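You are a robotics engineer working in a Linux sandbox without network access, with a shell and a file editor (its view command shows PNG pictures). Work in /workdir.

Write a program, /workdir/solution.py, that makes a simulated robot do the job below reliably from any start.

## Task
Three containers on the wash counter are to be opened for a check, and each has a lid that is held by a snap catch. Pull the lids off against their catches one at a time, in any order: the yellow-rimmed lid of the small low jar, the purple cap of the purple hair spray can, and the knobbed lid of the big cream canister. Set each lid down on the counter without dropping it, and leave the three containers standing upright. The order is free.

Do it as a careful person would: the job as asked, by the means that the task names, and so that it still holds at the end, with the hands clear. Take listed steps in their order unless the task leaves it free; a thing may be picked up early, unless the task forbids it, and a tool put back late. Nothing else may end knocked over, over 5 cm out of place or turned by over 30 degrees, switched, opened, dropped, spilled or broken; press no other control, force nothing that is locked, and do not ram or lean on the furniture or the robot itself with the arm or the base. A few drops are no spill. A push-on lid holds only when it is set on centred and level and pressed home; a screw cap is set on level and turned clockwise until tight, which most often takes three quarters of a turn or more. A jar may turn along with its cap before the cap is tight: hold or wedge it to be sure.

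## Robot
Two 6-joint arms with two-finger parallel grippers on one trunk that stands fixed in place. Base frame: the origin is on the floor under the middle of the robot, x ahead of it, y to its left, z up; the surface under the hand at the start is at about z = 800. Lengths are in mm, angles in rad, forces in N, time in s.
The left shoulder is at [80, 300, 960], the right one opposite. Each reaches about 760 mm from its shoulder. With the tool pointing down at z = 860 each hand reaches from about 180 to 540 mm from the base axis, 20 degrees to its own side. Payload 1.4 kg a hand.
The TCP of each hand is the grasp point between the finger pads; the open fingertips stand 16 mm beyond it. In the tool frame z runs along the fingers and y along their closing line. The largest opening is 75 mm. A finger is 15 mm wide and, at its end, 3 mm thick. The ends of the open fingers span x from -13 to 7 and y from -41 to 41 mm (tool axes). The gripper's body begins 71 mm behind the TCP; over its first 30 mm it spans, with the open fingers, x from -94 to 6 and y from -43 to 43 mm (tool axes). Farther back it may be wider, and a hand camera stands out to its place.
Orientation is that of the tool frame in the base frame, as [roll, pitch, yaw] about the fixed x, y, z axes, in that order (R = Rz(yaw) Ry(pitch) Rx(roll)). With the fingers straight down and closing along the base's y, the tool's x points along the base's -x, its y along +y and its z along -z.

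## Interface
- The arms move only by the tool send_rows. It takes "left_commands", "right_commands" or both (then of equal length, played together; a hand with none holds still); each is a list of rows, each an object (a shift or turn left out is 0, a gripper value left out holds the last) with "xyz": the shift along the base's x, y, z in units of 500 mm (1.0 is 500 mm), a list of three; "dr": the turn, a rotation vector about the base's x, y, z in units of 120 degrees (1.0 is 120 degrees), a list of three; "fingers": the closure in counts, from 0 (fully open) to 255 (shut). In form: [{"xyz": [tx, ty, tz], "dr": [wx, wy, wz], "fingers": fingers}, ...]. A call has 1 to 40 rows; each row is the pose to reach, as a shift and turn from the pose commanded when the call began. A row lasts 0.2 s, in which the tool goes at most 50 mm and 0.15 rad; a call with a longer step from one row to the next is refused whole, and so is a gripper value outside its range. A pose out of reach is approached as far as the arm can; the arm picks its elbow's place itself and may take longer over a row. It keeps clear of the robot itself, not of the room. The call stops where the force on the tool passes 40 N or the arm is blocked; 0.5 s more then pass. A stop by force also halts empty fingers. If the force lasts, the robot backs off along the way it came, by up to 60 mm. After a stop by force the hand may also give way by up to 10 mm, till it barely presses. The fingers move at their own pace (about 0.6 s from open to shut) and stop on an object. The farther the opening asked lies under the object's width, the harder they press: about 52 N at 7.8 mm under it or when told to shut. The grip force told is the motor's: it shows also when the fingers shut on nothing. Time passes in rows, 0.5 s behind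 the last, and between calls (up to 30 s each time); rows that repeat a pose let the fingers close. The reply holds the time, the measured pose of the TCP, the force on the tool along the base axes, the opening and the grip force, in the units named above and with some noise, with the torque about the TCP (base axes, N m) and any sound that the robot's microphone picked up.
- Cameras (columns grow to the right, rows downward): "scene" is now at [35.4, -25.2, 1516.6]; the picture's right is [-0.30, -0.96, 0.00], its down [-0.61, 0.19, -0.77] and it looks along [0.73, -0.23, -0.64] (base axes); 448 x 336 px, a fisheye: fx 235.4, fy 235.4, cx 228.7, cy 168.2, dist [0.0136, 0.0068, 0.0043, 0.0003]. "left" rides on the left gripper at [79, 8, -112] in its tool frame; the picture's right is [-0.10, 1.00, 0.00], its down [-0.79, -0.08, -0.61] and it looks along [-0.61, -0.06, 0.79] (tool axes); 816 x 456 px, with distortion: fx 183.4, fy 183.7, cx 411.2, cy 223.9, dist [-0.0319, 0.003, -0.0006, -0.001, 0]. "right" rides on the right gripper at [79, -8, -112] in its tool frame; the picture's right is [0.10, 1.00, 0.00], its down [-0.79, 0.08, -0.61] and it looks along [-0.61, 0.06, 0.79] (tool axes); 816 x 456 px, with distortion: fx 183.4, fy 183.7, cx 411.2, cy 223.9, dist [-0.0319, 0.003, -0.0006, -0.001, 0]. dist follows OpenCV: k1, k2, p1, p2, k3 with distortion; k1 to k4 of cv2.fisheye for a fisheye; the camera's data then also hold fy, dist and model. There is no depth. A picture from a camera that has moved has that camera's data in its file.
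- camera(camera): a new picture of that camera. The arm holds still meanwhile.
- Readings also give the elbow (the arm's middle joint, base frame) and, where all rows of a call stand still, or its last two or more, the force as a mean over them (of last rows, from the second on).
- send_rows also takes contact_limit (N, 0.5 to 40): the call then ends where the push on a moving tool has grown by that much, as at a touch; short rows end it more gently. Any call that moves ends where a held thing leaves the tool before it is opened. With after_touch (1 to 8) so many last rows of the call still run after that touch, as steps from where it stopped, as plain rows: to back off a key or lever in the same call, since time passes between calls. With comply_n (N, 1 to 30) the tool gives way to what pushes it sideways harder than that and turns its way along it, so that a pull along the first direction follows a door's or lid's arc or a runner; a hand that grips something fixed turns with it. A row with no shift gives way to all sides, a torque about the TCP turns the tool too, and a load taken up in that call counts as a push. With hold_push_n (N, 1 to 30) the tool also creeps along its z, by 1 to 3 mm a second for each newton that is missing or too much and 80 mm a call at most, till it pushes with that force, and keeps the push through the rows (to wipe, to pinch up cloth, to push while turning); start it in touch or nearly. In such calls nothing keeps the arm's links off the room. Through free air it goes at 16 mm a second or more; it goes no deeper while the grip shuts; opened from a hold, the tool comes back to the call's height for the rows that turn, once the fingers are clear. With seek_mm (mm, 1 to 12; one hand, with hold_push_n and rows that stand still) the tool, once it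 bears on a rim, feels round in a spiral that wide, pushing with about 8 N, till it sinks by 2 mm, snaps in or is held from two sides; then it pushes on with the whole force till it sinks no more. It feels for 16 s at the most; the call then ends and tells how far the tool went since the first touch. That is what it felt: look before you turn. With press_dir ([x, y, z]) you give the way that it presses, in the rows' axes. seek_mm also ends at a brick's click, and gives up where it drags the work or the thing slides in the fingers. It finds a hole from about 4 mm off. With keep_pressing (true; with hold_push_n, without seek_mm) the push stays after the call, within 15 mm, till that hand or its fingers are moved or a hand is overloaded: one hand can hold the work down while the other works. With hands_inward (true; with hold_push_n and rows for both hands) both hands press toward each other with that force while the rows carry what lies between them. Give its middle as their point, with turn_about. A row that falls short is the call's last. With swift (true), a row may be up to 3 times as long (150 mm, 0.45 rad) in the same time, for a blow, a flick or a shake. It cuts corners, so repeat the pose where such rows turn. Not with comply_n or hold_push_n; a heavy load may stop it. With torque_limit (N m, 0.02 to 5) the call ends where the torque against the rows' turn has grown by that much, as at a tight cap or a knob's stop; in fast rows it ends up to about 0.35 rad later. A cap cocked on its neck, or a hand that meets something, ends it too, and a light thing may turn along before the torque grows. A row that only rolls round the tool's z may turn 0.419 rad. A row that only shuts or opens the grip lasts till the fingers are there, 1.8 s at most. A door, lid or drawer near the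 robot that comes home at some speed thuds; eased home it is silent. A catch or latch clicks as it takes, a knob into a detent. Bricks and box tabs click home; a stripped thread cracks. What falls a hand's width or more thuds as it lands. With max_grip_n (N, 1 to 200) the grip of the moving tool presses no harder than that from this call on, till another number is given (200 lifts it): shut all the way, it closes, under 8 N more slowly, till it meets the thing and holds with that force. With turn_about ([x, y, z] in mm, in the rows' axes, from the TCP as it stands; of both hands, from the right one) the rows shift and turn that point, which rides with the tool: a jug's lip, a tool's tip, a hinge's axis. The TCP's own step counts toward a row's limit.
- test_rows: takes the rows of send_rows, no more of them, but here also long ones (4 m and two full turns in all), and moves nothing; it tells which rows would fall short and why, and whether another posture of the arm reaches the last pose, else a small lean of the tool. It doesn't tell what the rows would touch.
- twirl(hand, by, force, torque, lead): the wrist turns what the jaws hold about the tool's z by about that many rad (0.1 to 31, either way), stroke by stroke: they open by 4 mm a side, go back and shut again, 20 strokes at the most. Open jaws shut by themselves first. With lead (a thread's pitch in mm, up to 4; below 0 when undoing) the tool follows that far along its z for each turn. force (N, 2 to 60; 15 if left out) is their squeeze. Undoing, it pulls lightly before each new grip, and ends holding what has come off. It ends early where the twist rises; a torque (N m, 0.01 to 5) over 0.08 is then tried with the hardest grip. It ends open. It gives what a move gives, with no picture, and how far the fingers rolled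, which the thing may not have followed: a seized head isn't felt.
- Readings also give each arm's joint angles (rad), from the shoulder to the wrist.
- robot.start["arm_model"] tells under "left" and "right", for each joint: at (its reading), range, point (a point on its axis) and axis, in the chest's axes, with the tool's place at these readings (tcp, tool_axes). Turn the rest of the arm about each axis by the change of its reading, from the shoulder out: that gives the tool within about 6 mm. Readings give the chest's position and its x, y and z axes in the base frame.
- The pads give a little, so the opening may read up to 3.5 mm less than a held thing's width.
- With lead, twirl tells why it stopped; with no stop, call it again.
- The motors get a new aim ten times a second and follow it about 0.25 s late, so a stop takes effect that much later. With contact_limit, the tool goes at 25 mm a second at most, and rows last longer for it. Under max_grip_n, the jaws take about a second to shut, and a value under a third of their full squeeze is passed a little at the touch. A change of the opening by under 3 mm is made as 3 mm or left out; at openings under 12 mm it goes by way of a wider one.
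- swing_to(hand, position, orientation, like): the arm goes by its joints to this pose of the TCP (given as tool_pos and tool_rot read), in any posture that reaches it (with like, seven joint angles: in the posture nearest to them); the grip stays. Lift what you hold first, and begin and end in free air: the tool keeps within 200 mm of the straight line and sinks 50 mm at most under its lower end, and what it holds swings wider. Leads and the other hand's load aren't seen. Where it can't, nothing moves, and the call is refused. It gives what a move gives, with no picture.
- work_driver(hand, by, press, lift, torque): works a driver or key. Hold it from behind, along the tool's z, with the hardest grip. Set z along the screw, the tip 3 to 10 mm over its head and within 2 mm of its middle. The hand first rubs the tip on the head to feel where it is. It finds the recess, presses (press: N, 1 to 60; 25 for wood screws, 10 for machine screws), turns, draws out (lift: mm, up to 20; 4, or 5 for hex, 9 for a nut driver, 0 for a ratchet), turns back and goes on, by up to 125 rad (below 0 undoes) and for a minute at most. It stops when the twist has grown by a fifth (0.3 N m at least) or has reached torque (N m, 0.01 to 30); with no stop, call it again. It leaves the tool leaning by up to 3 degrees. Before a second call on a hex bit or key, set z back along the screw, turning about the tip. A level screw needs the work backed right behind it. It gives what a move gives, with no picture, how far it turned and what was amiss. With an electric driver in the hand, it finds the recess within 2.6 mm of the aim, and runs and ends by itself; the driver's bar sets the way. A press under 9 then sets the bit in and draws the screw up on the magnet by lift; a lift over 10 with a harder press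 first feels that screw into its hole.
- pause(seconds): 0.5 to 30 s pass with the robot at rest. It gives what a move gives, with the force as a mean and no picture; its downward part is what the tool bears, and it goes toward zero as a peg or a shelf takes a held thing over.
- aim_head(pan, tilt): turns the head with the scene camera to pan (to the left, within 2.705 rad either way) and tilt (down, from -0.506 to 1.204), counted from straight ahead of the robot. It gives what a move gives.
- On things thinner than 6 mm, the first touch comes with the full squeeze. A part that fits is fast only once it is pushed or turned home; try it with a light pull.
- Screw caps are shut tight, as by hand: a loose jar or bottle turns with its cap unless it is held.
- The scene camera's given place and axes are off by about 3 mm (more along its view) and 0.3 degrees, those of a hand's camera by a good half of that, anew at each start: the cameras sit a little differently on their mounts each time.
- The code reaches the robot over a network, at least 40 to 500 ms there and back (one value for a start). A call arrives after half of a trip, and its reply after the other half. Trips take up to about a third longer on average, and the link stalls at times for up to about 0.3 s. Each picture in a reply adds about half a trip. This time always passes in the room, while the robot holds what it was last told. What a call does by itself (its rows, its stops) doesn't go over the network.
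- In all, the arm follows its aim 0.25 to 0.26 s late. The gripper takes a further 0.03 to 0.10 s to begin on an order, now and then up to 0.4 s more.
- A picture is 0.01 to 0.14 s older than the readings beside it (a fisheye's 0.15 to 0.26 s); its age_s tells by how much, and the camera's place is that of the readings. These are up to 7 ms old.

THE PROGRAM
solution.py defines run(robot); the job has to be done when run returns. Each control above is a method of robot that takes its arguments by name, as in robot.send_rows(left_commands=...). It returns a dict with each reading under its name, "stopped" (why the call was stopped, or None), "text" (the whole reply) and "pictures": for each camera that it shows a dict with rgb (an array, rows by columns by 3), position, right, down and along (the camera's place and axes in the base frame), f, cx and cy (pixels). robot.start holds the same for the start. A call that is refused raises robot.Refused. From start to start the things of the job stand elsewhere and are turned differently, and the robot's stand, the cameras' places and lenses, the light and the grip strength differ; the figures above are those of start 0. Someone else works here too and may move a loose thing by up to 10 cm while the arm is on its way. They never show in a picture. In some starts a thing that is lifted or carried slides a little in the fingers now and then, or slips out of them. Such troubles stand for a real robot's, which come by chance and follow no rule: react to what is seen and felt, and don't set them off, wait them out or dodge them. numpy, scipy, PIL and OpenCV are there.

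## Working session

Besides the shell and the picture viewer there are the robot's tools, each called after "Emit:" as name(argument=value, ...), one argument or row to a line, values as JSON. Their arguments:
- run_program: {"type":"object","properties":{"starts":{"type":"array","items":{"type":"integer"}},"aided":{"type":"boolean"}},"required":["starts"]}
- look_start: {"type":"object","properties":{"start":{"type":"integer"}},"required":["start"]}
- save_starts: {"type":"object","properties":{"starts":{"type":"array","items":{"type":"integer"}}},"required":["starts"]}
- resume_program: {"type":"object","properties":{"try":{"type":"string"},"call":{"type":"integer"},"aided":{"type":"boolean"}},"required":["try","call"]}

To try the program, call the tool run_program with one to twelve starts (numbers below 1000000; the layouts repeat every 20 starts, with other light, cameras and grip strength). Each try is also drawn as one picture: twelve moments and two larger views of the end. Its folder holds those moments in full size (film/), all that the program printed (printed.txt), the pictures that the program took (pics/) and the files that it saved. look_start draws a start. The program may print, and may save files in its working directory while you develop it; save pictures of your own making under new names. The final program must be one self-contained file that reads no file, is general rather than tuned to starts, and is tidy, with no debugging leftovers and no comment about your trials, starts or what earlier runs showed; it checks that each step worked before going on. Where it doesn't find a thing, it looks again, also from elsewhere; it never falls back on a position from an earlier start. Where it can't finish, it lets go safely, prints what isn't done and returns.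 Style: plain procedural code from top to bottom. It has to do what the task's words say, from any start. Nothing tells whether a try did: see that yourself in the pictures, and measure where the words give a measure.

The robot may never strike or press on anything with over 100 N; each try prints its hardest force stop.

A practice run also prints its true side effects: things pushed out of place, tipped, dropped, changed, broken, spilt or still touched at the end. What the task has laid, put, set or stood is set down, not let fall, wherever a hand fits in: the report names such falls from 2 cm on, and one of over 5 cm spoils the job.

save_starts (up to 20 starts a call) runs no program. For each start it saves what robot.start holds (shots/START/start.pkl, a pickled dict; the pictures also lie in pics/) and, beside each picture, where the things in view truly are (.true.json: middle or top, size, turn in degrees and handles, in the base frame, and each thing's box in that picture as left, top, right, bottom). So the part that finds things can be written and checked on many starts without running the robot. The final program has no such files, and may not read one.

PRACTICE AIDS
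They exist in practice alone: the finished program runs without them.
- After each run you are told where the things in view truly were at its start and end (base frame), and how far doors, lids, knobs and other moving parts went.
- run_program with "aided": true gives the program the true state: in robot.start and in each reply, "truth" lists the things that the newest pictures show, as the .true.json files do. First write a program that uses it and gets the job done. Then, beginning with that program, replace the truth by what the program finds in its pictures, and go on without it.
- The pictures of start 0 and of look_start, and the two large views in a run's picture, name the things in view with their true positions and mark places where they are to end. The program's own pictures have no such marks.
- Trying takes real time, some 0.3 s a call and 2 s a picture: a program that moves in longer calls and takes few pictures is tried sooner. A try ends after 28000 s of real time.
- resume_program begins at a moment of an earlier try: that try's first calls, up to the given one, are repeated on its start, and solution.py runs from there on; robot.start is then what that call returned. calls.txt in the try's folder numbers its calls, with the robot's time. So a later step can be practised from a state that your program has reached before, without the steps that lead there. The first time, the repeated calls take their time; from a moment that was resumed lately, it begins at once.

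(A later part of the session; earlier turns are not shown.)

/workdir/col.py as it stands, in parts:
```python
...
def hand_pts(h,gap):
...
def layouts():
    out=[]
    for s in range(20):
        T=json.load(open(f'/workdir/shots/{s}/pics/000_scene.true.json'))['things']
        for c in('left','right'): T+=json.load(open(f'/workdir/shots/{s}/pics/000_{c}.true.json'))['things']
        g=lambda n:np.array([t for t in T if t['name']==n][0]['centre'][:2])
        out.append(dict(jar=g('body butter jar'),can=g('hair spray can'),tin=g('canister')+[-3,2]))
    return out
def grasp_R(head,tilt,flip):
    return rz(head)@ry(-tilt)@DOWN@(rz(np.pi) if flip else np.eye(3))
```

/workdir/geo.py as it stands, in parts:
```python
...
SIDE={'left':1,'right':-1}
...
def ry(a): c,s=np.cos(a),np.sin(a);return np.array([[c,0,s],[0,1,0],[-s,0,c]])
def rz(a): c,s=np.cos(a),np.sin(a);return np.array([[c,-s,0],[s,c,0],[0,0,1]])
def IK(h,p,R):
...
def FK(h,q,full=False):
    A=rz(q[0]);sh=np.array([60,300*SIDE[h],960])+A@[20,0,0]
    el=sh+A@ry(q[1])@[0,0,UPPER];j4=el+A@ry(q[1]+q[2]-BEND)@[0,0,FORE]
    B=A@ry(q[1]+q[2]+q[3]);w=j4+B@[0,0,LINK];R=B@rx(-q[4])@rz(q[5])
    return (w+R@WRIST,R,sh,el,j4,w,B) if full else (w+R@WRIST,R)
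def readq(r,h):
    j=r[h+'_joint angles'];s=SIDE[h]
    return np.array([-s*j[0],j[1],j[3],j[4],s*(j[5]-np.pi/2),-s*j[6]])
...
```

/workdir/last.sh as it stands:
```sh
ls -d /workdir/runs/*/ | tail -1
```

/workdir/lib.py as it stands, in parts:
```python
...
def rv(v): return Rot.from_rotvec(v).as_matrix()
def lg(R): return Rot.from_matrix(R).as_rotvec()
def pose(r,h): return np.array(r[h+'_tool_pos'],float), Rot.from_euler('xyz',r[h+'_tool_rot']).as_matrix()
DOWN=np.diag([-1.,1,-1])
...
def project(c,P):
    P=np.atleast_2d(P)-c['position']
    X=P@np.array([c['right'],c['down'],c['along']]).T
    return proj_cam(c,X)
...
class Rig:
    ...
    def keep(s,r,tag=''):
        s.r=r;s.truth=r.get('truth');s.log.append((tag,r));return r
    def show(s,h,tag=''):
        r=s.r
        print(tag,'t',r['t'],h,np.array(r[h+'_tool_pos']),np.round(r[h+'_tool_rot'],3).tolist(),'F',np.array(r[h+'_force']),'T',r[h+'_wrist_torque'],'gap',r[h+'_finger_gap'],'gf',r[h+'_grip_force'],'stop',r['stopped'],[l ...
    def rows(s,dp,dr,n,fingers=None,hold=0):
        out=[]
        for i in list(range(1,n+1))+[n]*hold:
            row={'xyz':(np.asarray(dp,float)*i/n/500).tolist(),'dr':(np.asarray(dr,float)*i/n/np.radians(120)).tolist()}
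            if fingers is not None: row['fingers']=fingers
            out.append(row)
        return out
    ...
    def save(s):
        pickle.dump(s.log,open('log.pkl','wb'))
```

```bash
cd /workdir; time python3 search.py can; cat > rel.py <<'E'
from col import *
# relative geometry in the jar's frame
def cloud(h,head,t,pt,local,gap):
    R=grasp_R(np.radians(head),np.radians(t),0);p=np.array(pt)-R@np.array(local)
    f,b=hand_pts(h,gap);return np.vstack([f,b])@R.T+p
for T1 in (70,75,80,85,90):
    A=cloud('left',-50,T1,(0,0,14),(-8,0,16),75);tr=cKDTree(A)
    print('T1',T1)
    for T2 in (0,10,20,30,40,50,60):
        row=[]
        for D in (45,60,75,90,105,120,135,150,165,180):
            B=cloud('right',-50+D,T2,(0,0,48),(-1,0,9),72)
            row.append(f"{tr.query(B)[0].min():3.0f}/{tr.query(B[B[:,2]>75])[0].min():3.0f}")
        print('   T2',T2,' '.join(row))
E
python3 rel.py
```

```text
0 [477. 119.] 2952
    43 d=43 hold left f1 t55 hd-102 c125 m0.44 | pull f0 t50 hd84 c96 m0.49
    16 d=16 hold right f1 t65 hd-18 c96 m0.09 | pull f1 t38 hd60 c88 m0.08
    10 d=10 hold right f0 t72 hd108 c39 m0.34 | pull f0 t50 hd-72 c141 m0.81
1 [601.  91.] 448
    3 d=3 hold right f0 t72 hd84 c51 m0.31 | pull f0 t50 hd-72 c202 m0.27
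    2 d=2 hold right f0 t62 hd78 c46 m0.24 | pull f0 t35 hd0 c188 m0.13
2 [483. 157.] 3701
    43 d=43 hold left f1 t55 hd-102 c220 m0.28 | pull f0 t50 hd84 c125 m0.09
    10 d=10 hold right f0 t72 hd90 c89 m0.65 | pull f0 t50 hd-90 c230 m0.39
    10 d=10 hold left f0 t72 hd-96 c220 m0.12 | pull f0 t50 hd84 c125 m0.09
3 [470. 256.] 1895
    10 d=10 hold right f0 t72 hd90 c61 m0.41 | pull f0 t50 hd-90 c226 m0.08
    9 d=9 hold right f0 t72 hd84 c60 m0.54 | pull f0 t35 hd-96 c228 m0.07
    9 d=9 hold right f0 t72 hd90 c61 m0.41 | pull f1 t38 hd-90 c224 m0.19
4 [425.  20.] 8725
    52 d=52 hold left f1 t55 hd-96 c76 m0.17 | pull f1 t38 hd96 c81 m0.06
    45 d=45 hold left f1 t55 hd-96 c76 m0.17 | pull f1 t20 hd102 c106 m0.15
    43 d=43 hold left f1 t55 hd-120 c68 m0.27 | pull f0 t50 hd66 c96 m1.12
5 [496. 202.] 972
    10 d=10 hold right f0 t72 hd96 c23 m0.39 | pull f0 t50 hd-84 c134 m0.39
    9 d=9 hold right f0 t72 hd96 c23 m0.39 | pull f0 t35 hd-84 c133 m0.31
    9 d=9 hold right f0 t72 hd96 c23 m0.39 | pull f1 t38 hd-84 c132 m0.39
6 [580. 184.] 400
    3 d=3 hold right f0 t72 hd78 c99 m0.14 | pull f1 t38 hd-78 c246 m0.27
    3 d=3 hold right f0 t72 hd78 c99 m0.14 | pull f0 t50 hd-78 c247 m0.29
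    3 d=3 hold right f0 t72 hd78 c99 m0.14 | pull f1 t20 hd-72 c243 m0.11
7 [604.  76.] 144
    2 d=2 hold right f0 t62 hd48 c23 m0.80 | pull f0 t50 hd-66 c145 m0.40
    1 d=1 hold right f0 t72 hd48 c23 m0.98 | pull f0 t35 hd-24 c134 m0.12
8 [520.  67.] 2178
    42 d=43 hold left f1 t55 hd-102 c80 m0.40 | pull f0 t50 hd84 c42 m0.35
    22 d=22 hold left f1 t65 hd-102 c88 m0.26 | pull f0 t35 hd48 c126 m0.08
    10 d=10 hold right f0 t72 hd90 c14 m0.49 | pull f0 t50 hd-90 c113 m0.48
9 [460. 251.] 2200
    10 d=10 hold right f0 t72 hd90 c71 m0.53 | pull f0 t50 hd-90 c222 m0.12
    9 d=9 hold right f0 t72 hd102 c94 m0.06 | pull f0 t35 hd-78 c214 m0.40
    9 d=9 hold right f0 t72 hd90 c71 m0.53 | pull f1 t38 hd-90 c220 m0.22
10 [512.  97.] 2232
    43 d=43 hold left f1 t55 hd-102 c108 m0.35 | pull f0 t50 hd84 c73 m0.25
    10 d=10 hold right f0 t72 hd102 c41 m0.37 | pull f0 t50 hd-78 c128 m0.77
    10 d=10 hold left f0 t72 hd-96 c111 m0.27 | pull f0 t50 hd84 c73 m0.25
11 [521.  10.] 2726
    52 d=52 hold left f1 t55 hd-96 c118 m0.23 | pull f1 t38 hd96 c88 m0.18
    43 d=43 hold left f1 t55 hd-102 c122 m0.41 | pull f0 t50 hd84 c83 m0.57
    35 d=35 hold left f1 t65 hd-102 c128 m0.40 | pull f0 t35 hd78 c100 m0.09
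12 [402.  29.] 12556
    49 d=49 hold left f1 t55 hd-96 c135 m0.18 | pull f1 t38 hd102 c90 m0.15
    45 d=45 hold left f1 t55 hd-96 c135 m0.18 | pull f1 t20 hd102 c124 m0.10
    43 d=43 hold left f1 t55 hd-120 c132 m0.37 | pull f0 t50 hd66 c96 m1.16
13 [526. 202.] 1554
    10 d=10 hold right f0 t72 hd90 c58 m0.27 | pull f0 t50 hd-90 c222 m0.09
    9 d=9 hold right f0 t72 hd90 c58 m0.27 | pull f0 t35 hd-90 c222 m0.07
    9 d=9 hold right f0 t72 hd90 c58 m0.27 | pull f1 t38 hd-90 c221 m0.15
14 [423.  26.] 9637
    49 d=49 hold left f1 t55 hd-96 c86 m0.19 | pull f1 t38 hd102 c81 m0.18
    45 d=45 hold left f1 t55 hd-96 c86 m0.19 | pull f1 t20 hd102 c102 m0.14
    43 d=43 hold left f1 t55 hd-120 c102 m0.27 | pull f0 t50 hd66 c78 m1.14
15 [524. 108.] 1684
    39 d=39 hold left f1 t55 hd-102 c113 m0.23 | pull f0 t50 hd78 c96 m0.20
    10 d=10 hold right f0 t72 hd102 c17 m0.32 | pull f0 t50 hd-78 c136 m0.74
    9 d=9 hold right f0 t72 hd102 c17 m0.32 | pull f0 t35 hd-78 c135 m0.43
16 [478. 264.] 1339
    9 d=9 hold right f0 t72 hd90 c120 m0.24 | pull f0 t35 hd-90 c280 m0.13
    9 d=9 hold right f0 t72 hd90 c120 m0.24 | pull f1 t38 hd-90 c278 m0.15
    8 d=8 hold right f0 t72 hd90 c120 m0.24 | pull f1 t20 hd-90 c279 m0.18
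17 [551. 224.] 603
    3 d=3 hold right f0 t72 hd72 c32 m0.32 | pull f1 t38 hd-84 c192 m0.15
    3 d=3 hold right f0 t72 hd72 c32 m0.32 | pull f0 t50 hd-84 c193 m0.11
    3 d=3 hold right f0 t72 hd78 c33 m0.14 | pull f1 t20 hd-78 c188 m0.15
18 [445. -22.] 7646
    49 d=49 hold left f1 t55 hd-102 c87 m0.22 | pull f1 t38 hd96 c87 m0.19
    45 d=45 hold left f1 t55 hd-102 c87 m0.22 | pull f1 t20 hd96 c108 m0.14
    43 d=43 hold left f1 t55 hd-120 c85 m0.20 | pull f0 t50 hd66 c96 m1.04
19 [432. 123.] 5374
    52 d=52 hold left f1 t55 hd-78 c66 m0.07 | pull f1 t38 hd108 c86 m0.11
    43 d=43 hold left f1 t55 hd-114 c78 m0.20 | pull f0 t50 hd72 c89 m0.92
    35 d=35 hold left f1 t55 hd-108 c82 m0.39 | pull f0 t35 hd84 c78 m0.18
T1 70
   T2 0   2/  2   1/  1   2/  2   1/  1   1/  1   1/  1   1/  1   1/  1   0/  1   2/  2
   T2 10   2/  2   2/  2   0/  0   1/  1   1/  1   1/  1   1/  1   1/  1   2/  2   2/  2
   T2 20   1/  1   2/  2   2/  2   0/  0   1/  1   1/  1   1/  1   1/  1   2/  3   4/  4
   T2 30   1/  1   2/  2   1/  1   2/  2   2/  2   1/  1   1/  1   2/  2   2/ 10   9/ 15
   T2 40   1/  1   1/  1   1/  1   1/  1   2/  2   1/  1   2/  2   2/  6   3/ 16  10/ 25
   T2 50   1/  1   1/  1   1/  1   1/  1   1/  1   2/  2   2/  5   2/ 11   3/ 21  10/ 30
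   T2 60   1/  1   1/  1   1/  1   1/  1   1/  1   2/  2   1/  8   2/ 15   3/ 26  11/ 35
T1 75
   T2 0   2/  2   3/  3   3/  3   2/  2   2/  2   1/  1   1/  1   1/  1   2/  2   2/  2
   T2 10   3/  3   1/  1   2/  2   1/  1   2/  2   2/  2   3/  3   2/  2   1/  1   2/  2
   T2 20   2/  2   2/  2   2/  2   2/  2   2/  2   2/  2   3/  3   2/  2   4/  6  10/ 10
   T2 30   3/  3   2/  2   3/  3   2/  2   2/  2   3/  3   3/  6   2/  4   4/ 16  11/ 25
   T2 40   2/  2   2/  2   2/  2   2/  2   1/  1   1/  5   4/  7   3/ 12   5/ 21  13/ 30
   T2 50   1/  1   1/  1   2/  2   2/  2   1/  1   3/  6   3/ 11   3/ 16   6/ 26  13/ 35
   T2 60   1/  1   0/  0   1/  1   1/  1   1/  1   2/  8   3/ 12   3/ 21   5/ 31  13/ 39
T1 80
   T2 0   5/ 10   6/ 10   6/  6   2/  2   2/  2   2/  2   2/  2   2/  2   1/  1   2/  2
   T2 10   5/  9   7/  9   8/  8   2/  2   2/  2   2/  2   2/  2   3/  3   3/  3   5/  5
   T2 20   5/  6   3/  3   6/  6   5/  5   5/  5   5/  5   5/  6   5/  7   7/ 11  13/ 20
   T2 30   2/  2   3/  3   2/  2   2/  2   6/  6   6/ 11   5/ 12   4/ 13   7/ 23  14/ 34
   T2 40   2/  2   3/  3   2/  2   1/  1   4/  6   4/ 12   5/ 14   4/ 18   8/ 27  15/ 35
   T2 50   2/  2   2/  2   1/  1   1/  1   2/  6   3/ 13   4/ 16   4/ 22   8/ 31  16/ 40
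   T2 60   1/  1   1/  1   1/  1   1/  1   3/  7   3/ 13   3/ 18   5/ 27   8/ 35  15/ 44
T1 85
   T2 0   7/ 17   8/ 17  10/ 14   7/  7   3/  3   3/  3   2/  2   2/  2   3/  3   3/  3
   T2 10   7/ 15   9/ 18  13/ 16   9/  9   6/  6   8/  8   6/  7   7/  8   8/  8  14/ 14
   T2 20   8/ 15  10/ 12  14/ 14  10/ 10  13/ 13  10/ 15   7/ 17   7/ 14  10/ 20  16/ 29
   T2 30   6/  6   6/  6  10/ 10   4/  4  11/ 13   8/ 18   6/ 19   7/ 21  10/ 30  16/ 39
   T2 40   1/  1   3/  3   3/  3   4/  4   9/ 12   8/ 18   6/ 20   6/ 24  11/ 32  18/ 39
   T2 50   1/  1   2/  2   1/  1   3/  3   6/ 12   6/ 19   6/ 22   5/ 28  10/ 36  17/ 44
   T2 60   1/  1   1/  1   1/  1   1/  3   4/ 13   5/ 19   5/ 24   6/ 32   9/ 40  16/ 47
T1 90
   T2 0   9/ 23  11/ 23  14/ 20  14/ 15   7/  7   7/  7   5/  5   6/  6   5/  5  10/ 10
   T2 10  10/ 22  12/ 24  16/ 23  17/ 17  13/ 13  12/ 18   8/ 17  10/ 16  12/ 16  17/ 24
   T2 20  10/ 20  12/ 22  17/ 23  18/ 18  18/ 20  12/ 23   8/ 24  10/ 22  13/ 30  18/ 38
   T2 30  10/ 16  12/ 15  14/ 14  13/ 13  15/ 19  11/ 24   8/ 25   9/ 28  13/ 36  19/ 44
   T2 40   6/  6   8/  8   3/  3  11/ 11  13/ 19  10/ 24   8/ 25   8/ 30  13/ 37  20/ 44
   T2 50   2/  2   3/  3   3/  3   7/  9  10/ 19   9/ 25   8/ 27   7/ 34  12/ 41  18/ 48
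   T2 60   2/  2   2/  2   2/  3   5/  7   7/ 19   7/ 25   8/ 30   8/ 37  11/ 44  17/ 51
real	0m59.483s
user	0m59.116s
sys	0m0.117s
```

```bash
cd /workdir; cat > rig2.py <<'E'
from geo import *
def jac(h,q):
    p,R=FK(h,q);J=np.zeros((6,6))
    for i in range(6):
        d=np.zeros(6);d[i]=1e-5;p2,R2=FK(h,q+d);J[:,i]=np.r_[(p2-p)/1000,lg(R2@R.T)]/1e-5
    return J
class Rig2(Rig):
    def __init__(s,robot):
        super().__init__(robot)
        if 'left_tool_pos' not in s.r: s.keep(robot.pause(seconds=.5))
        s.cmd={h:pose(s.r,h) for h in SIDE}
    def q(s,h): return IK(h,*pose(s.r,h))
    def qc(s,h): return IK(h,*s.cmd[h])
    def tau(s,h): return jac(h,s.q(h)).T@np.r_[s.r[h+'_force'],s.r[h+'_wrist_torque']]
    def play(s,h,poses,fingers=None,tag='',**kw):
        for k in range(0,len(poses),40):
            p0,R0=s.cmd[h];rows=[]
            for p,R in poses[k:k+40]:
                row={'xyz':((p-p0)/500).tolist(),'dr':(lg(R@R0.T)/np.radians(120)).tolist()}
                if fingers is not None: row['fingers']=fingers
                rows.append(row)
            r=s.robot.send_rows(**{h+'_commands':rows},**kw)
            s.cmd[h]=pose(r,h) if r['stopped'] else (p,R)
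            r['cmd']=dict(s.cmd);r['hand']=h
            s.keep(r,tag)
            if r['stopped']: break
        return r
    def jmove(s,h,q,step=40,hold=0,**kw):
        q0=s.qc(h);n=1
        while True:
            P=[FK(h,q0+(q-q0)*i/n) for i in range(n+1)]
            if all(np.linalg.norm(a[0]-b[0])<step and np.linalg.norm(lg(a[1]@b[1].T))<step*.0033 for a,b in zip(P,P[1:])): break
            n+=1
        return s.play(h,P[1:]+[P[-1]]*hold,**kw)
    def lmove(s,h,p,R=None,step=30,hold=0,**kw):
        p0,R0=s.cmd[h];R=R0 if R is None else R;d=lg(R@R0.T);p=np.array(p,float)
        n=int(max(np.linalg.norm(p-p0)/step,np.linalg.norm(d)/.13))+1
        P=[(p0+(p-p0)*i/n,rv(d*i/n)@R0) for i in range(1,n+1)]
        return s.play(h,P+[P[-1]]*hold,**kw)
def grasp_R(head,tilt,flip=0):
    return rz(np.radians(head))@ry(-np.radians(tilt))@DOWN@(rz(np.pi) if flip else np.eye(3))
E
cat > solution.py <<'E'
import sys
sys.path.insert(0,'/workdir')
from rig2 import *
def run(robot):
    g=Rig2(robot)
    def rep(h,tag):
        print(tag,h,'lag mrad',(g.qc(h)-g.q(h))*1000,'tau',np.round(g.tau(h),2).tolist(),'dp',g.cmd[h][0]-pose(g.r,h)[0],g.r['stopped'] or '')
    try:
        for h,p,R in (('right',[430,-330,930],grasp_R(10,25)),('left',[500,250,1030],grasp_R(-40,80))):
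            g.lmove(h,g.cmd[h][0],hold=3);rep(h,'rest')
            g.jmove(h,IK(h,np.array(p),R),hold=3);rep(h,'arrive')
            q0=g.qc(h)
            for k in (1,2,3,4,6,8,6,5,4,3,2,0,-2,-4,-2,0):
                g.jmove(h,q0+k*.005*np.array([1,-1,1,1,1,1]),hold=3,tag='stair');rep(h,f'k{k}')
            for amp,hold in ((.02,1),(.03,1),(.03,2),(.02,2)):
                g.jmove(h,q0+.06*np.array([1,-1,1,1,1,1]));
                seq=[]
                for i,a in enumerate(np.linspace(1,0,8,endpoint=False)): seq+=[FK(h,q0+amp*a*(-1)**(i+1)*np.array([1,-1,1,1,1,1]))]*hold
                g.jmove(h,q0);rep(h,'plain')
                g.play(h,seq+[FK(h,q0)]*3);rep(h,f'dither {amp} {hold}')
        h='right'
        g.jmove(h,IK(h,np.array([470,-370,840]),grasp_R(0,45)),fingers=150,hold=2);rep(h,'above')
        for z in (825,815,810,805,800,790,780,770,760):
            g.lmove(h,[470,-370,z],hold=3,tag='press');rep(h,f'z{z}');g.show(h)
        g.lmove(h,[470,-370,860])
    finally:
        g.save()
E
```

```text
(no output)
```

Emit:
run_program(
  starts=[13],
)

```text
start 13: the program ran to its end; ended at 115 s after 71 calls; force stops 3, the hardest at 40 N; side effects: none; picture: runs/008_start13/film.png
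truly, at the start (base frame, mm): body butter jar middle [500.0, -50.0, 825.0], turned -90.0 degrees; hair spray can middle [526.0, 202.0, 877.0], turned -59.0 degrees; canister middle [607.0, -192.0, 869.0], turned -91.0 degrees; lid middle [526.0, 202.0, 944.0], turned -59.0 degrees; lid middle [604.0, -190.0, 945.0], turned -91.0 degrees; lid middle [500.0, -50.0, 848.0], turned -90.0 degrees; top left vanity drawer middle [600.0, 410.0, 678.0], slid to 0.0 (shut 0.0, open 465.0); top right vanity drawer middle [600.0, -504.0, 678.0], slid to 0.0 (shut 0.0, open 465.0); second left vanity drawer middle [600.0, 410.0, 547.0], slid to 0.0 (shut 0.0, open 465.0); towel middle [747.0, -65.0, 841.0], its own corners [[641.0, 117.0, 806.0], [634.0, -242.0, 814.0], [856.0, -245.0, 834.0], [856.0, 120.0, 832.0]], 45% lying open; hairbrush middle [726.0, 563.0, 820.0], turned -42.0 degrees; second right vanity drawer middle [600.0, -504.0, 547.0], slid to 0.0 (shut 0.0, open 465.0)
truly, at the end (base frame, mm): body butter jar middle [500.0, -50.0, 825.0], turned -90.0 degrees; hair spray can middle [526.0, 202.0, 877.0], turned -59.0 degrees; canister middle [607.0, -192.0, 869.0], turned -91.0 degrees; lid middle [526.0, 202.0, 944.0], turned -59.0 degrees; lid middle [604.0, -190.0, 945.0], turned -91.0 degrees; top right vanity drawer middle [600.0, -504.0, 678.0], slid to 0.0 (shut 0.0, open 465.0); lid middle [500.0, -50.0, 848.0], turned -90.0 degrees; second right vanity drawer middle [600.0, -504.0, 547.0], slid to 0.0 (shut 0.0, open 465.0); cleaning cloth middle [835.0, -432.0, 815.0], its own corners [[778.0, -424.0, 822.0], [862.0, -446.0, 834.0], [896.0, -363.0, 804.0], [815.0, -357.0, 813.0]], 41% lying open; top left vanity drawer middle [600.0, 410.0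, 678.0], slid to 0.0 (shut 0.0, open 465.0); towel middle [747.0, -65.0, 841.0], its own corners [[641.0, 117.0, 806.0], [634.0, -242.0, 814.0], [856.0, -245.0, 834.0], [856.0, 120.0, 832.0]], 45% lying open; hairbrush middle [726.0, 563.0, 820.0], turned -42.0 degrees
truly, parts that move: top left vanity drawer slides from 0 (shut) to 465 (open) mm: 0 at the start, 0 to 0 on the way, 0 at the end; top right vanity drawer slides from 0 (shut) to 465 (open) mm: 0 at the start, 0 to 0 on the way, 0 at the end; second left vanity drawer slides from 0 (shut) to 465 (open) mm: 0 at the start, 0 to 0 on the way, 0 at the end; second right vanity drawer slides from 0 (shut) to 465 (open) mm: 0 at the start, 0 to 0 on the way, 0 at the end; third right vanity drawer slides from 0 (shut) to 465 (open) mm: 0 at the start, 0 to 0 on the way, 0 at the end
e []
z790 right lag mrad [  2.7  72.2   5.3 -46.4 -15.1   1.6] tau [0.05, -5.6, -0.79, -0.06, 0.53, 0.11] dp [ -4.3  -0.4 -24. ] 
 t 110.1 right [ 474.3 -369.6  814. ] [3.138, 0.818, -3.135] F [-12.    1.7  19.1] T [0.2, 0.23, 0.18] gap 30.8 gf 0.1 stop None []
z780 right lag mrad [0. 0. 0. 0. 0. 0.] tau [-0.87, -0.57, -0.52, -0.2, -0.4, -0.07] dp [0. 0. 0.] stopped in row 3 (right hand): the force on the tool passed its limit at 40 N (the readings are from after the stop); the commanded pose is now the measured one
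 t 111.1 right [ 475.3 -368.9  815.4] [3.13, 0.831, -3.134] F [ 0.  -1.9  1.5] T [-0.06, 0.11, -0.08] gap 30.8 gf 0.0 stop stopped in row 3 (right hand): the force on the tool passed its limit at 40 N (the readings are from after the stop); the commanded pose is now the measured one ['stops so far: 1, the hardest at 40 N', 'stopped in row 3 (right hand): the force on the tool passed its limit at 40 N (the readings are from after the stop); the commanded pose is now the measured one']
z770 right lag mrad [0. 0. 0. 0. 0. 0.] tau [0.05, 0.1, 0.49, 0.29, 0.02, 0.05] dp [0. 0. 0.] stopped in row 3 (right hand): the force on the tool passed its limit at 40 N (the readings are from after the stop); the commanded pose is now the measured one
 t 112.3 right [ 478.1 -370.4  815.3] [3.129, 0.886, -3.129] F [-1.3  0.4  0.5] T [0.01, 0.11, -0.03] gap 30.8 gf 0.1 stop stopped in row 3 (right hand): the force on the tool passed its limit at 40 N (the readings are from after the stop); the commanded pose is now the measured one ['stops so far: 2, the hardest at 40 N', 'stopped in row 3 (right hand): the force on the tool passed its limit at 40 N (the readings are from after the stop); the commanded pose is now the measured one']
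z760 right lag mrad [0. 0. 0. 0. 0. 0.] tau [0.38, 0.28, 0.3, 0.1, 0.13, 0.05] dp [0. 0. 0.] stopped in row 3 (right hand): the force on the tool passed its limit at 40 N (the readings are from after the stop); the commanded pose is now the measured one
 t 113.4 right [ 479.9 -372.   815. ] [3.133, 0.929, -3.124] F [-0.2  1.  -0.8] T [-0.01, -0.11, -0.03] gap 31.0 gf 0.1 stop stopped in row 3 (right hand): the force on the tool passed its limit at 40 N (the readings are from after the stop); the commanded pose is now the measured one ['stops so far: 3, the hardest at 40 N', 'stopped in row 3 (right hand): the force on the tool passed its limit at 40 N (the readings are from after the stop); the commanded pose is now the measured one']
```

```bash
cd /workdir; d=$(sh last.sh); cut -c1-200 $d/printed.txt | head -56
```

```text
rest right lag mrad [ 0.8 -0.4  0.6 -0.2 -0.   0.8] tau [0.03, -0.27, -0.2, 0.0, 0.01, 0.0] dp [-0.1  0.3  0. ] 
arrive right lag mrad [-3.9 -8.8  5.4 -3.3  7.5 -3.6] tau [-0.0, -0.06, -0.94, -0.76, -0.02, -0.01] dp [-0.5 -0.3  1.7] 
k1 right lag mrad [ -2.3 -11.9   8.2  -0.5  11.1  -0.6] tau [-0.62, -0.29, -1.17, -0.86, -0.32, -0.12] dp [-1.8  1.1  1.8] 
k2 right lag mrad [ 0.7 -8.9  5.7  0.7  3.1  3. ] tau [-0.03, -0.06, -0.67, -0.57, -0.02, -0.06] dp [-1.5  1.1  1.3] 
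k3 right lag mrad [ 4.5 -7.  -0.2  6.7  3.9  3.6] tau [-0.22, -0.06, -0.62, -0.53, -0.11, -0.08] dp [-1.2  2.6  2.1] 
k4 right lag mrad [  5.2 -11.1   5.4   0.3   6.1   3. ] tau [-0.26, 0.4, 0.06, -0.23, -0.2, -0.12] dp [-1.2  3.1  2.2] 
k6 right lag mrad [ 8.6 -8.1  3.2  8.   4.9  9.1] tau [-0.2, -0.32, -1.28, -0.95, -0.17, -0.13] dp [-2.5  4.5  1.4] 
k8 right lag mrad [  6.5 -10.8   5.    8.4   2.8   9.1] tau [-0.62, -0.51, -1.55, -1.08, -0.36, -0.18] dp [-3.1  3.4  1.7] 
k6 right lag mrad [ 1.5 -0.6 -5.1  0.9 -5.1 -0.2] tau [0.19, 0.05, -0.1, -0.12, 0.11, -0.01] dp [ 1.3 -0.4  1.6] 
k5 right lag mrad [-1.9  3.4 -4.9 -3.7 -6.2 -0.7] tau [-0.01, 0.45, 1.43, 0.98, 0.03, 0.06] dp [ 2.1 -1.9  0.4] 
k4 right lag mrad [-1.6  4.3 -5.9 -4.8 -4.6 -6.7] tau [0.7, 0.75, 1.5, 0.89, 0.33, 0.13] dp [ 2.7 -1.9  0.5] 
k3 right lag mrad [-2.   6.9 -8.4 -2.  -4.4 -1. ] tau [0.32, 0.06, 0.93, 0.83, 0.18, 0.11] dp [ 2.6 -1.7  0.2] 
k2 right lag mrad [-3.1  5.8 -7.6 -7.3 -2.9 -4.3] tau [0.28, 0.44, 1.23, 0.84, 0.18, 0.08] dp [ 3.7 -2.1  0.6] 
k0 right lag mrad [ -0.4  11.8 -15.7   2.2  -5.3  -1.9] tau [0.06, 0.38, 1.17, 0.85, 0.07, 0.07] dp [ 3.6 -1.5  0.5] 
k-2 right lag mrad [ -4.6   9.8 -16.4  -1.9  -3.   -7. ] tau [0.34, 0.43, 1.44, 1.05, 0.2, 0.12] dp [ 4.7 -3.1  1.7] 
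k-4 right lag mrad [ -3.5   8.2 -13.2  -4.   -1.7  -6.2] tau [-0.13, 0.47, 1.23, 0.81, -0.06, 0.06] dp [ 4.4 -2.4  1.4] 
k-2 right lag mrad [ 2.2 -3.1 -2.   4.5  2.1  2.7] tau [0.08, -0.3, -1.08, -0.76, 0.02, -0.04] dp [-0.3  1.3  1.5] 
k0 right lag mrad [ 2.3 -7.5 -0.   6.7  6.   2.3] tau [-0.42, -0.1, -1.02, -0.85, -0.22, -0.1] dp [-1.2  2.1  2.3] 
plain right lag mrad [ -3.7  14.7 -16.   -4.8  -1.8  -4.5] tau [0.24, 0.71, 2.3, 1.64, 0.15, 0.16] dp [ 5.2 -2.4 -0. ] 
dither 0.02 1 right lag mrad [ 0.6  4.2 -6.7  1.3  0.8  2.5] tau [0.12, 0.13, 0.49, 0.34, 0.04, 0.0] dp [1.5 0.3 0.5] 
plain right lag mrad [-7.1  8.3 -8.6 -6.5 -1.  -5.6] tau [0.47, 1.11, 1.88, 0.95, 0.23, 0.14] dp [ 3.6 -3.4  0.1] 
dither 0.03 1 right lag mrad [ 1.7  3.8 -9.7  2.3 -0.6  0.2] tau [0.4, 0.42, 1.14, 0.78, 0.22, 0.09] dp [2.2 0.3 1.5] 
plain right lag mrad [  3.1   5.   -5.6  -9.4 -13.2   0.5] tau [0.74, 1.18, 2.81, 1.74, 0.32, 0.19] dp [ 3.6 -1.4  0.4] 
dither 0.03 2 right lag mrad [ 4.4 -1.5  1.5 -4.3 -3.2  1.8] tau [-0.46, 0.25, 0.34, 0.14, -0.2, -0.04] dp [0.7 1.1 0.3] 
plain right lag mrad [ -3.    8.8  -3.2 -16.   -7.1  -3.3] tau [0.28, 0.72, 2.49, 1.81, 0.11, 0.17] dp [ 4.3 -2.9 -1.2] 
dither 0.02 2 right lag mrad [-0.5 -3.7 -3.7  0.6  3.2 -3.3] tau [-0.03, 0.05, -0.46, -0.43, -0.0, -0.01] dp [1.1 0.1 2.4] 
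rest left lag mrad [ 0.5 -0.   0.   0.  -0.   0.5] tau [0.19, 0.03, 0.02, -0.0, 0.05, 0.0] dp [0.  0.2 0. ] 
arrive left lag mrad [ 5.3 -7.7  6.3 -8.8 -6.7  3.5] tau [-0.01, 0.01, -1.0, -0.42, 0.32, 0.03] dp [-1.2  1.4  2.3] 
k1 left lag mrad [  2.4 -11.1  11.2  -6.5   1.5   1.8] tau [-0.11, 0.15, -0.37, -0.15, 0.16, -0.0] dp [-2.   1.   1.1] 
k2 left lag mrad [ 2.3 -8.6 10.5 -1.1 -1.   1.7] tau [0.15, 0.4, -0.37, -0.19, 0.32, 0.04] dp [-2.4  0.5 -0.5] 
k3 left lag mrad [ 2.2 -8.8  4.2  4.6  2.8  6.5] tau [0.52, 0.07, -0.88, -0.39, 0.42, 0.09] dp [-1.3  1.3  0.9] 
k4 left lag mrad [  2.8 -10.7   9.6   3.1   4.    3.4] tau [0.37, 0.45, -0.51, -0.28, 0.41, 0.12] dp [-2.3  1.4 -0.2] 
k6 left lag mrad [ 2.3 -6.9  6.7 -2.5  3.9  1.5] tau [-0.36, 0.26, -0.71, -0.33, 0.14, 0.08] dp [-1.1  1.3  0.4] 
k8 left lag mrad [ 0.6 -9.9  5.7 -2.4  7.1 -0.7] tau [0.31, 0.42, -0.06, -0.05, 0.21, 0.06] dp [-0.9  1.   1.8] 
k6 left lag mrad [-4.4 -0.3 -5.6 -8.  -3.  -4.8] tau [0.06, 0.4, 0.68, 0.32, -0.02, -0.04] dp [ 1.3 -2.2  3.9] 
k5 left lag mrad [-4.6  3.8 -8.6 -3.3  0.6 -5.8] tau [-0.21, -0.25, 0.37, 0.19, -0.22, -0.08] dp [ 2.  -1.7  2.5] 
k4 left lag mrad [ -1.4   8.9  -8.3 -12.4  -4.3  -8.9] tau [-0.04, 0.09, 1.01, 0.47, -0.27, -0.08] dp [ 2.7 -0.9  2.1] 
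k3 left lag mrad [-2.4  6.5 -8.7 -7.2 -5.3 -1.1] tau [-0.27, 0.3, 1.05, 0.51, -0.23, -0.09] dp [ 2.2 -1.3  2.3] 
k2 left lag mrad [-3.7  6.3 -8.  -9.6 -5.6 -5.1] tau [0.21, 0.1, 0.8, 0.37, -0.1, -0.03] dp [ 2.1 -2.1  2.6] 
k0 left lag mrad [-5.2  6.4 -8.4 -5.2 -2.6 -4.4] tau [-0.15, 0.21, 0.99, 0.46, -0.22, -0.09] dp [ 1.9 -2.4  1.8] 
k-2 left lag mrad [ -3.    8.7  -6.4 -18.2  -0.8  -6.4] tau [-0.11, -0.14, 0.8, 0.39, -0.29, -0.13] dp [ 3.  -1.1  2.2] 
k-4 left lag mrad [ -0.8  11.7 -12.9  -8.6  -8.3  -7.6] tau [-0.27, 0.05, 1.02, 0.48, -0.33, -0.13] dp [ 3.  -1.1  2.2] 
k-2 left lag mrad [ 4.9 -0.3  1.4 -6.6  0.5 -0.1] tau [-0.38, 0.32, 0.23, 0.1, -0.02, 0.0] dp [0.6 2.3 0.7] 
k0 left lag mrad [  2.8 -10.7   9.1   4.7   9.    3.9] tau [0.02, -0.13, -0.89, -0.41, 0.22, 0.06] dp [-1.8  2.1 -0.4] 
plain left lag mrad [ -2.1   2.7   1.2 -18.1  -4.5  -6.8] tau [-0.23, 0.47, 1.66, 0.76, -0.37, -0.11] dp [ 0.9 -1.5  1.7] 
dither 0.02 1 left lag mrad [-2.2 -1.5 -0.3 -3.7  2.   1.2] tau [0.42, 0.02, 0.03, 0.03, 0.11, 0.03] dp [ 0.4 -0.6  1.3] 
plain left lag mrad [ -3.9  11.2 -14.2  -7.   -8.4  -5.9] tau [-0.03, 0.19, 1.45, 0.66, -0.32, -0.1] dp [ 3.  -2.4  2.7] 
dither 0.03 1 left lag mrad [ 0.1 -3.9 -2.7 -1.1 -0.6 -0.4] tau [0.27, 0.12, -0.16, -0.07, 0.17, 0.05] dp [0.3 0.  2.9] 
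plain left lag mrad [-6.9  6.1 -7.9 -8.8 -1.3 -6.3] tau [-1.11, -0.33, 1.39, 0.75, -0.8, -0.37] dp [ 2.1 -3.   2.3] 
dither 0.03 2 left lag mrad [-2.1  0.6  3.4 -5.3  3.  -1.6] tau [0.4, -0.24, -0.46, -0.19, 0.14, 0.04] dp [ 0.  -0.6 -0.8] 
plain left lag mrad [ -4.9  14.3 -12.5 -12.1  -7.2  -3.4] tau [0.27, -0.0, 1.28, 0.62, -0.29, -0.12] dp [ 3.5 -2.5  1.6] 
dither 0.02 2 left lag mrad [-0.5 -3.3 -1.4 -0.8  2.2 -0.2] tau [0.03, 0.09, -0.17, -0.11, 0.08, 0.06] dp [0.3 0.1 2. ] 
above right lag mrad [ -6.9  11.9   9.6 -13.2   9.7   3.5] tau [0.34, -0.98, -1.14, -0.52, 0.11, -0.02] dp [-2.5 -0.6 -5.9] 
z825 right lag mrad [ -7.1  12.9   4.9 -12.5  10.    3.1] tau [0.31, -0.96, -0.7, -0.27, 0.12, 0.03] dp [-1.3 -0.9 -4.8] 
 t 102.8 right [ 471.3 -369.1  829.8] [-3.127, 0.789, -3.129] F [0.  0.8 2.6] T [-0.03, 0.06, -0.02] gap 30.8 gf 0.0 stop None []
z815 right lag mrad [ -4.6  11.8   7.5 -16.5   7.    3.8] tau [0.53, -0.89, -0.56, -0.21, 0.2, 0.07] dp [-1.4 -0.3 -4.6] 
```

```bash
cd /workdir; d=$(sh last.sh); cut -c1-170 $d/printed.txt | sed -n '57,66p'; python3 - <<'E'
from rig2 import *
L=pickle.load(open('runs/008_start13/log.pkl','rb'))
np.set_printoptions(precision=3)
for t,r in L[-12:]:
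    q=readq(r,'right');print(t,q,(IK('right',*r['cmd']['right'])-q)*1000, r['right_force'],r['right_wrist_torque'])
E
```

```text
 t 104.3 right [ 471.4 -369.7  819.6] [-3.13, 0.787, -3.131] F [-0.1  1.4  2.5] T [-0.03, 0.06, -0.04] gap 30.8 gf 0.1 stop None []
z810 right lag mrad [ -3.7  13.4   7.8 -12.2   7.4   3.5] tau [0.47, -0.73, -0.72, -0.28, 0.15, 0.02] dp [-2.6  0.4 -5.9] 
 t 105.7 right [ 472.6 -370.4  815.9] [-3.128, 0.793, -3.131] F [0.9 1.  1.9] T [-0.04, 0.13, -0.01] gap 30.8 gf 0.0 stop None []
z805 right lag mrad [ -2.5  29.    7.4 -23.7   5.4   2.4] tau [0.16, -2.3, -0.94, -0.28, 0.2, 0.03] dp [ -2.5   0.5 -10.4] 
 t 107.2 right [ 472.5 -370.5  815.4] [-3.13, 0.797, -3.133] F [-2.7  0.7  7.2] T [0.06, 0.15, 0.06] gap 30.8 gf 0.0 stop None []
z800 right lag mrad [ -0.5  43.3   6.1 -30.7  -2.    2.8] tau [-0.03, -3.05, -0.21, 0.14, 0.24, 0.07] dp [ -2.9   0.2 -14.8] 
 t 108.6 right [ 472.9 -370.2  814.8] [-3.135, 0.804, -3.133] F [-7.3  1.  10.8] T [0.11, 0.17, 0.07] gap 30.8 gf 0.0 stop None []
z790 right lag mrad [  2.7  72.2   5.3 -46.4 -15.1   1.6] tau [0.05, -5.6, -0.79, -0.06, 0.53, 0.11] dp [ -4.3  -0.4 -24. ] 
 t 110.1 right [ 474.3 -369.6  814. ] [3.138, 0.818, -3.135] F [-12.    1.7  19.1] T [0.2, 0.23, 0.18] gap 30.8 gf 0.1 stop None []
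z780 right lag mrad [0. 0. 0. 0. 0. 0.] tau [-0.87, -0.57, -0.52, -0.2, -0.4, -0.07] dp [0. 0. 0.] stopped in row 3 (right hand): the force on the tool passed its limit a
 [-0.103  0.171  1.859  0.693  0.114 -0.25 ] [-0.192  0.929 -7.968  4.076  2.333 -2.851] [1.2, -1.3, -0.7] [-0.02, 0.04, -0.02]
 [-0.206  0.272  2.265 -0.18   0.14  -0.155] [ -6.994  13.29    7.797 -10.466  10.239   3.246] [1.4, 0.6, 2.2] [-0.06, 0.05, 0.0]
press [-0.206  0.318  2.286 -0.241  0.14  -0.154] [ -6.994  12.083   5.603 -13.064  10.239   2.246] [0.0, 0.8, 2.6] [-0.03, 0.06, -0.02]
press [-0.208  0.351  2.297 -0.283  0.142 -0.155] [ -4.994  10.741   5.113 -13.233   8.239   3.246] [-0.1, 1.4, 2.5] [-0.03, 0.06, -0.04]
press [-0.209  0.367  2.297 -0.304  0.143 -0.155] [ -3.994  11.083   9.75  -13.212   7.239   3.246] [0.9, 1.0, 1.9] [-0.04, 0.13, -0.01]
press [-0.211  0.367  2.304 -0.318  0.147 -0.155] [ -1.994  27.754   6.971 -20.104   3.239   3.246] [-2.7, 0.7, 7.2] [0.06, 0.15, 0.06]
press [-0.213  0.368  2.309 -0.33   0.154 -0.155] [  0.006  43.743   5.774 -28.895  -3.761   3.246] [-7.3, 1.0, 10.8] [0.11, 0.17, 0.07]
press [-0.216  0.375  2.316 -0.356  0.166 -0.154] [  3.006  71.632   5.112 -44.121 -15.761   2.246] [-12.0, 1.7, 19.1] [0.2, 0.23, 0.18]
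press [-0.22   0.374  2.323 -0.37   0.178 -0.154] [ 1.579 -1.662 -1.233  1.133 -0.058 -0.098] [0.0, -1.9, 1.5] [-0.06, 0.11, -0.08]
press [-0.227  0.384  2.361 -0.475  0.197 -0.154] [-1.434 -1.664 -1.604  5.245  1.601 -0.618] [-1.3, 0.4, 0.5] [0.01, 0.11, -0.03]
press [-0.236  0.396  2.389 -0.555  0.21  -0.154] [ 0.016 -2.007 -0.074  1.674  1.023 -0.189] [-0.2, 1.0, -0.8] [-0.01, -0.11, -0.03]
 [-0.236  0.215  2.391 -0.367  0.21  -0.154] [-1.17  -6.72  -5.655  3.124  1.961 -0.932] [2.1, 1.0, -2.4] [-0.04, -0.11, -0.01]
```

```bash
cd /workdir; cat > cols.py <<'E'
from col import *
Ls=layouts()
def samp(c,P):
    uv=np.round(project(c,P)).astype(int);v=c['rgb'][uv[:,1].clip(0,335),uv[:,0].clip(0,447)].astype(float)
    return np.median(v,0)
def f(v):
    h=cv2.cvtColor((v/255).astype(np.float32)[None,None],cv2.COLOR_RGB2HSV)[0,0]
    return f'{v[0]:3.0f} {v[1]:3.0f} {v[2]:3.0f} h{h[0]:3.0f} s{h[1]:.2f} |'
tiles=[]
for s,L in enumerate(Ls):
    c=pickle.load(open(f'shots/{s}/start.pkl','rb'))['pictures']['scene']
    a=np.linspace(0,6.28,16)
    ring=lambda p,r,z:np.c_[p[0]+r*np.cos(a),p[1]+r*np.sin(a),np.full(16,z)]
    print(s,'rim',f(samp(c,ring(L['jar'],30,853))),'cap',f(samp(c,ring(L['can'],8,960))),'knob',f(samp(c,ring(L['tin'],2,962))),'lid',f(samp(c,ring(L['tin'],35,942))),'ctr',f(samp(c,ring(L['jar']+[-30,-80],40,800))))
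    row=[]
    for k,z in (('jar',850),('tin',955),('can',940)):
        u,v=np.round(project(c,np.r_[L[k],z])[0]).astype(int)
        im=cv2.copyMakeBorder(c['rgb'],30,30,30,30,0)[v+8:v+52,u+8:u+52]
        row.append(cv2.resize(im,None,fx=3,fy=3,interpolation=cv2.INTER_CUBIC))
    tiles.append(np.hstack(row))
cv2.imwrite('a.png',np.vstack([np.hstack(tiles[i:i+4]) for i in range(0,20,4)])[:,:,::-1])
E
python3 cols.py
```

```text
0 rim 198 152  49 h 41 s0.75 | cap 104  60 101 h304 s0.43 | knob 130  92  41 h 34 s0.68 | lid 229 203 142 h 42 s0.38 | ctr 204 182 122 h 44 s0.40 |
1 rim 225 178  62 h 42 s0.72 | cap 102  58 102 h301 s0.43 | knob 178 132  66 h 35 s0.63 | lid 224 200 139 h 42 s0.38 | ctr 190 170 114 h 44 s0.40 |
2 rim 238 197  68 h 45 s0.71 | cap 104  60 115 h288 s0.48 | knob 207 157  90 h 34 s0.57 | lid 238 220 160 h 46 s0.32 | ctr 213 200 147 h 48 s0.31 |
3 rim 209 170  62 h 44 s0.70 | cap  96  56 104 h291 s0.46 | knob 182 141  80 h 36 s0.56 | lid 230 214 152 h 48 s0.34 | ctr 195 181 123 h 48 s0.37 |
4 rim 218 169  59 h 42 s0.73 | cap 106  64  93 h319 s0.40 | knob 187 134  73 h 32 s0.61 | lid 220 192 134 h 41 s0.39 | ctr 197 176 122 h 43 s0.38 |
5 rim 212 160  55 h 40 s0.74 | cap 108  64 105 h304 s0.41 | knob 162 116  61 h 33 s0.62 | lid 236 204 142 h 40 s0.40 | ctr 206 182 122 h 42 s0.41 |
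6 rim 236 181  56 h 42 s0.76 | cap 106  64 110 h295 s0.42 | knob 180 132  68 h 35 s0.62 | lid 244 218 150 h 44 s0.39 | ctr 214 196 133 h 47 s0.38 |
7 rim 213 168  60 h 42 s0.72 | cap 103  57 101 h303 s0.45 | knob 177 127  69 h 32 s0.61 | lid 215 190 134 h 42 s0.37 | ctr 195 172 122 h 41 s0.37 |
8 rim 204 153  57 h 39 s0.72 | cap 103  58  96 h309 s0.44 | knob 155 112  58 h 33 s0.63 | lid 224 198 136 h 42 s0.40 | ctr 198 173 115 h 42 s0.42 |
9 rim 186 147  52 h 43 s0.72 | cap  92  54  96 h295 s0.44 | knob 151 111  56 h 35 s0.63 | lid 206 187 132 h 45 s0.36 | ctr 186 169 116 h 46 s0.37 |
10 rim 228 189  80 h 44 s0.65 | cap 110  64 114 h295 s0.44 | knob 218 182 112 h 40 s0.49 | lid 240 223 158 h 48 s0.34 | ctr 211 196 137 h 48 s0.35 |
11 rim 230 180  56 h 43 s0.75 | cap 107  62 108 h299 s0.43 | knob 175 126  70 h 32 s0.60 | lid 210 180 113 h 41 s0.46 | ctr 187 172 118 h 47 s0.37 |
12 rim 228 198  66 h 49 s0.71 | cap 106  72 113 h289 s0.36 | knob 172 133  67 h 38 s0.61 | lid 208 198 123 h 53 s0.41 | ctr 185 187 134 h 62 s0.28 |
13 rim 239 176  59 h 39 s0.75 | cap 109  56  99 h311 s0.49 | knob 203 139  74 h 30 s0.64 | lid 248 210 143 h 38 s0.42 | ctr 224 187 124 h 38 s0.45 |
14 rim 239 204 108 h 44 s0.55 | cap 118  68 107 h313 s0.42 | knob 171 127  64 h 35 s0.63 | lid 202 174 108 h 42 s0.46 | ctr 212 191 132 h 45 s0.38 |
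15 rim 242 194  82 h 42 s0.66 | cap 115  63 114 h301 s0.45 | knob 214 156  82 h 33 s0.62 | lid 255 226 160 h 41 s0.37 | ctr 226 200 140 h 41 s0.38 |
16 rim 234 194  80 h 44 s0.66 | cap 105  61 109 h295 s0.44 | knob 212 159  86 h 35 s0.59 | lid 249 230 166 h 47 s0.33 | ctr 225 209 146 h 48 s0.35 |
17 rim 178 146  67 h 42 s0.62 | cap  84  45  82 h303 s0.46 | knob 158 113  59 h 33 s0.63 | lid 198 172 116 h 41 s0.42 | ctr 170 149  98 h 43 s0.42 |
18 rim 196 153  57 h 41 s0.71 | cap 108  68  96 h317 s0.37 | knob 136  95  46 h 33 s0.66 | lid 194 162 103 h 39 s0.47 | ctr 184 164 110 h 43 s0.40 |
19 rim 165 124  38 h 41 s0.77 | cap  84  47  77 h311 s0.44 | knob 132  93  47 h 32 s0.64 | lid 187 162 109 h 41 s0.42 | ctr 166 146  95 h 42 s0.43 |
```

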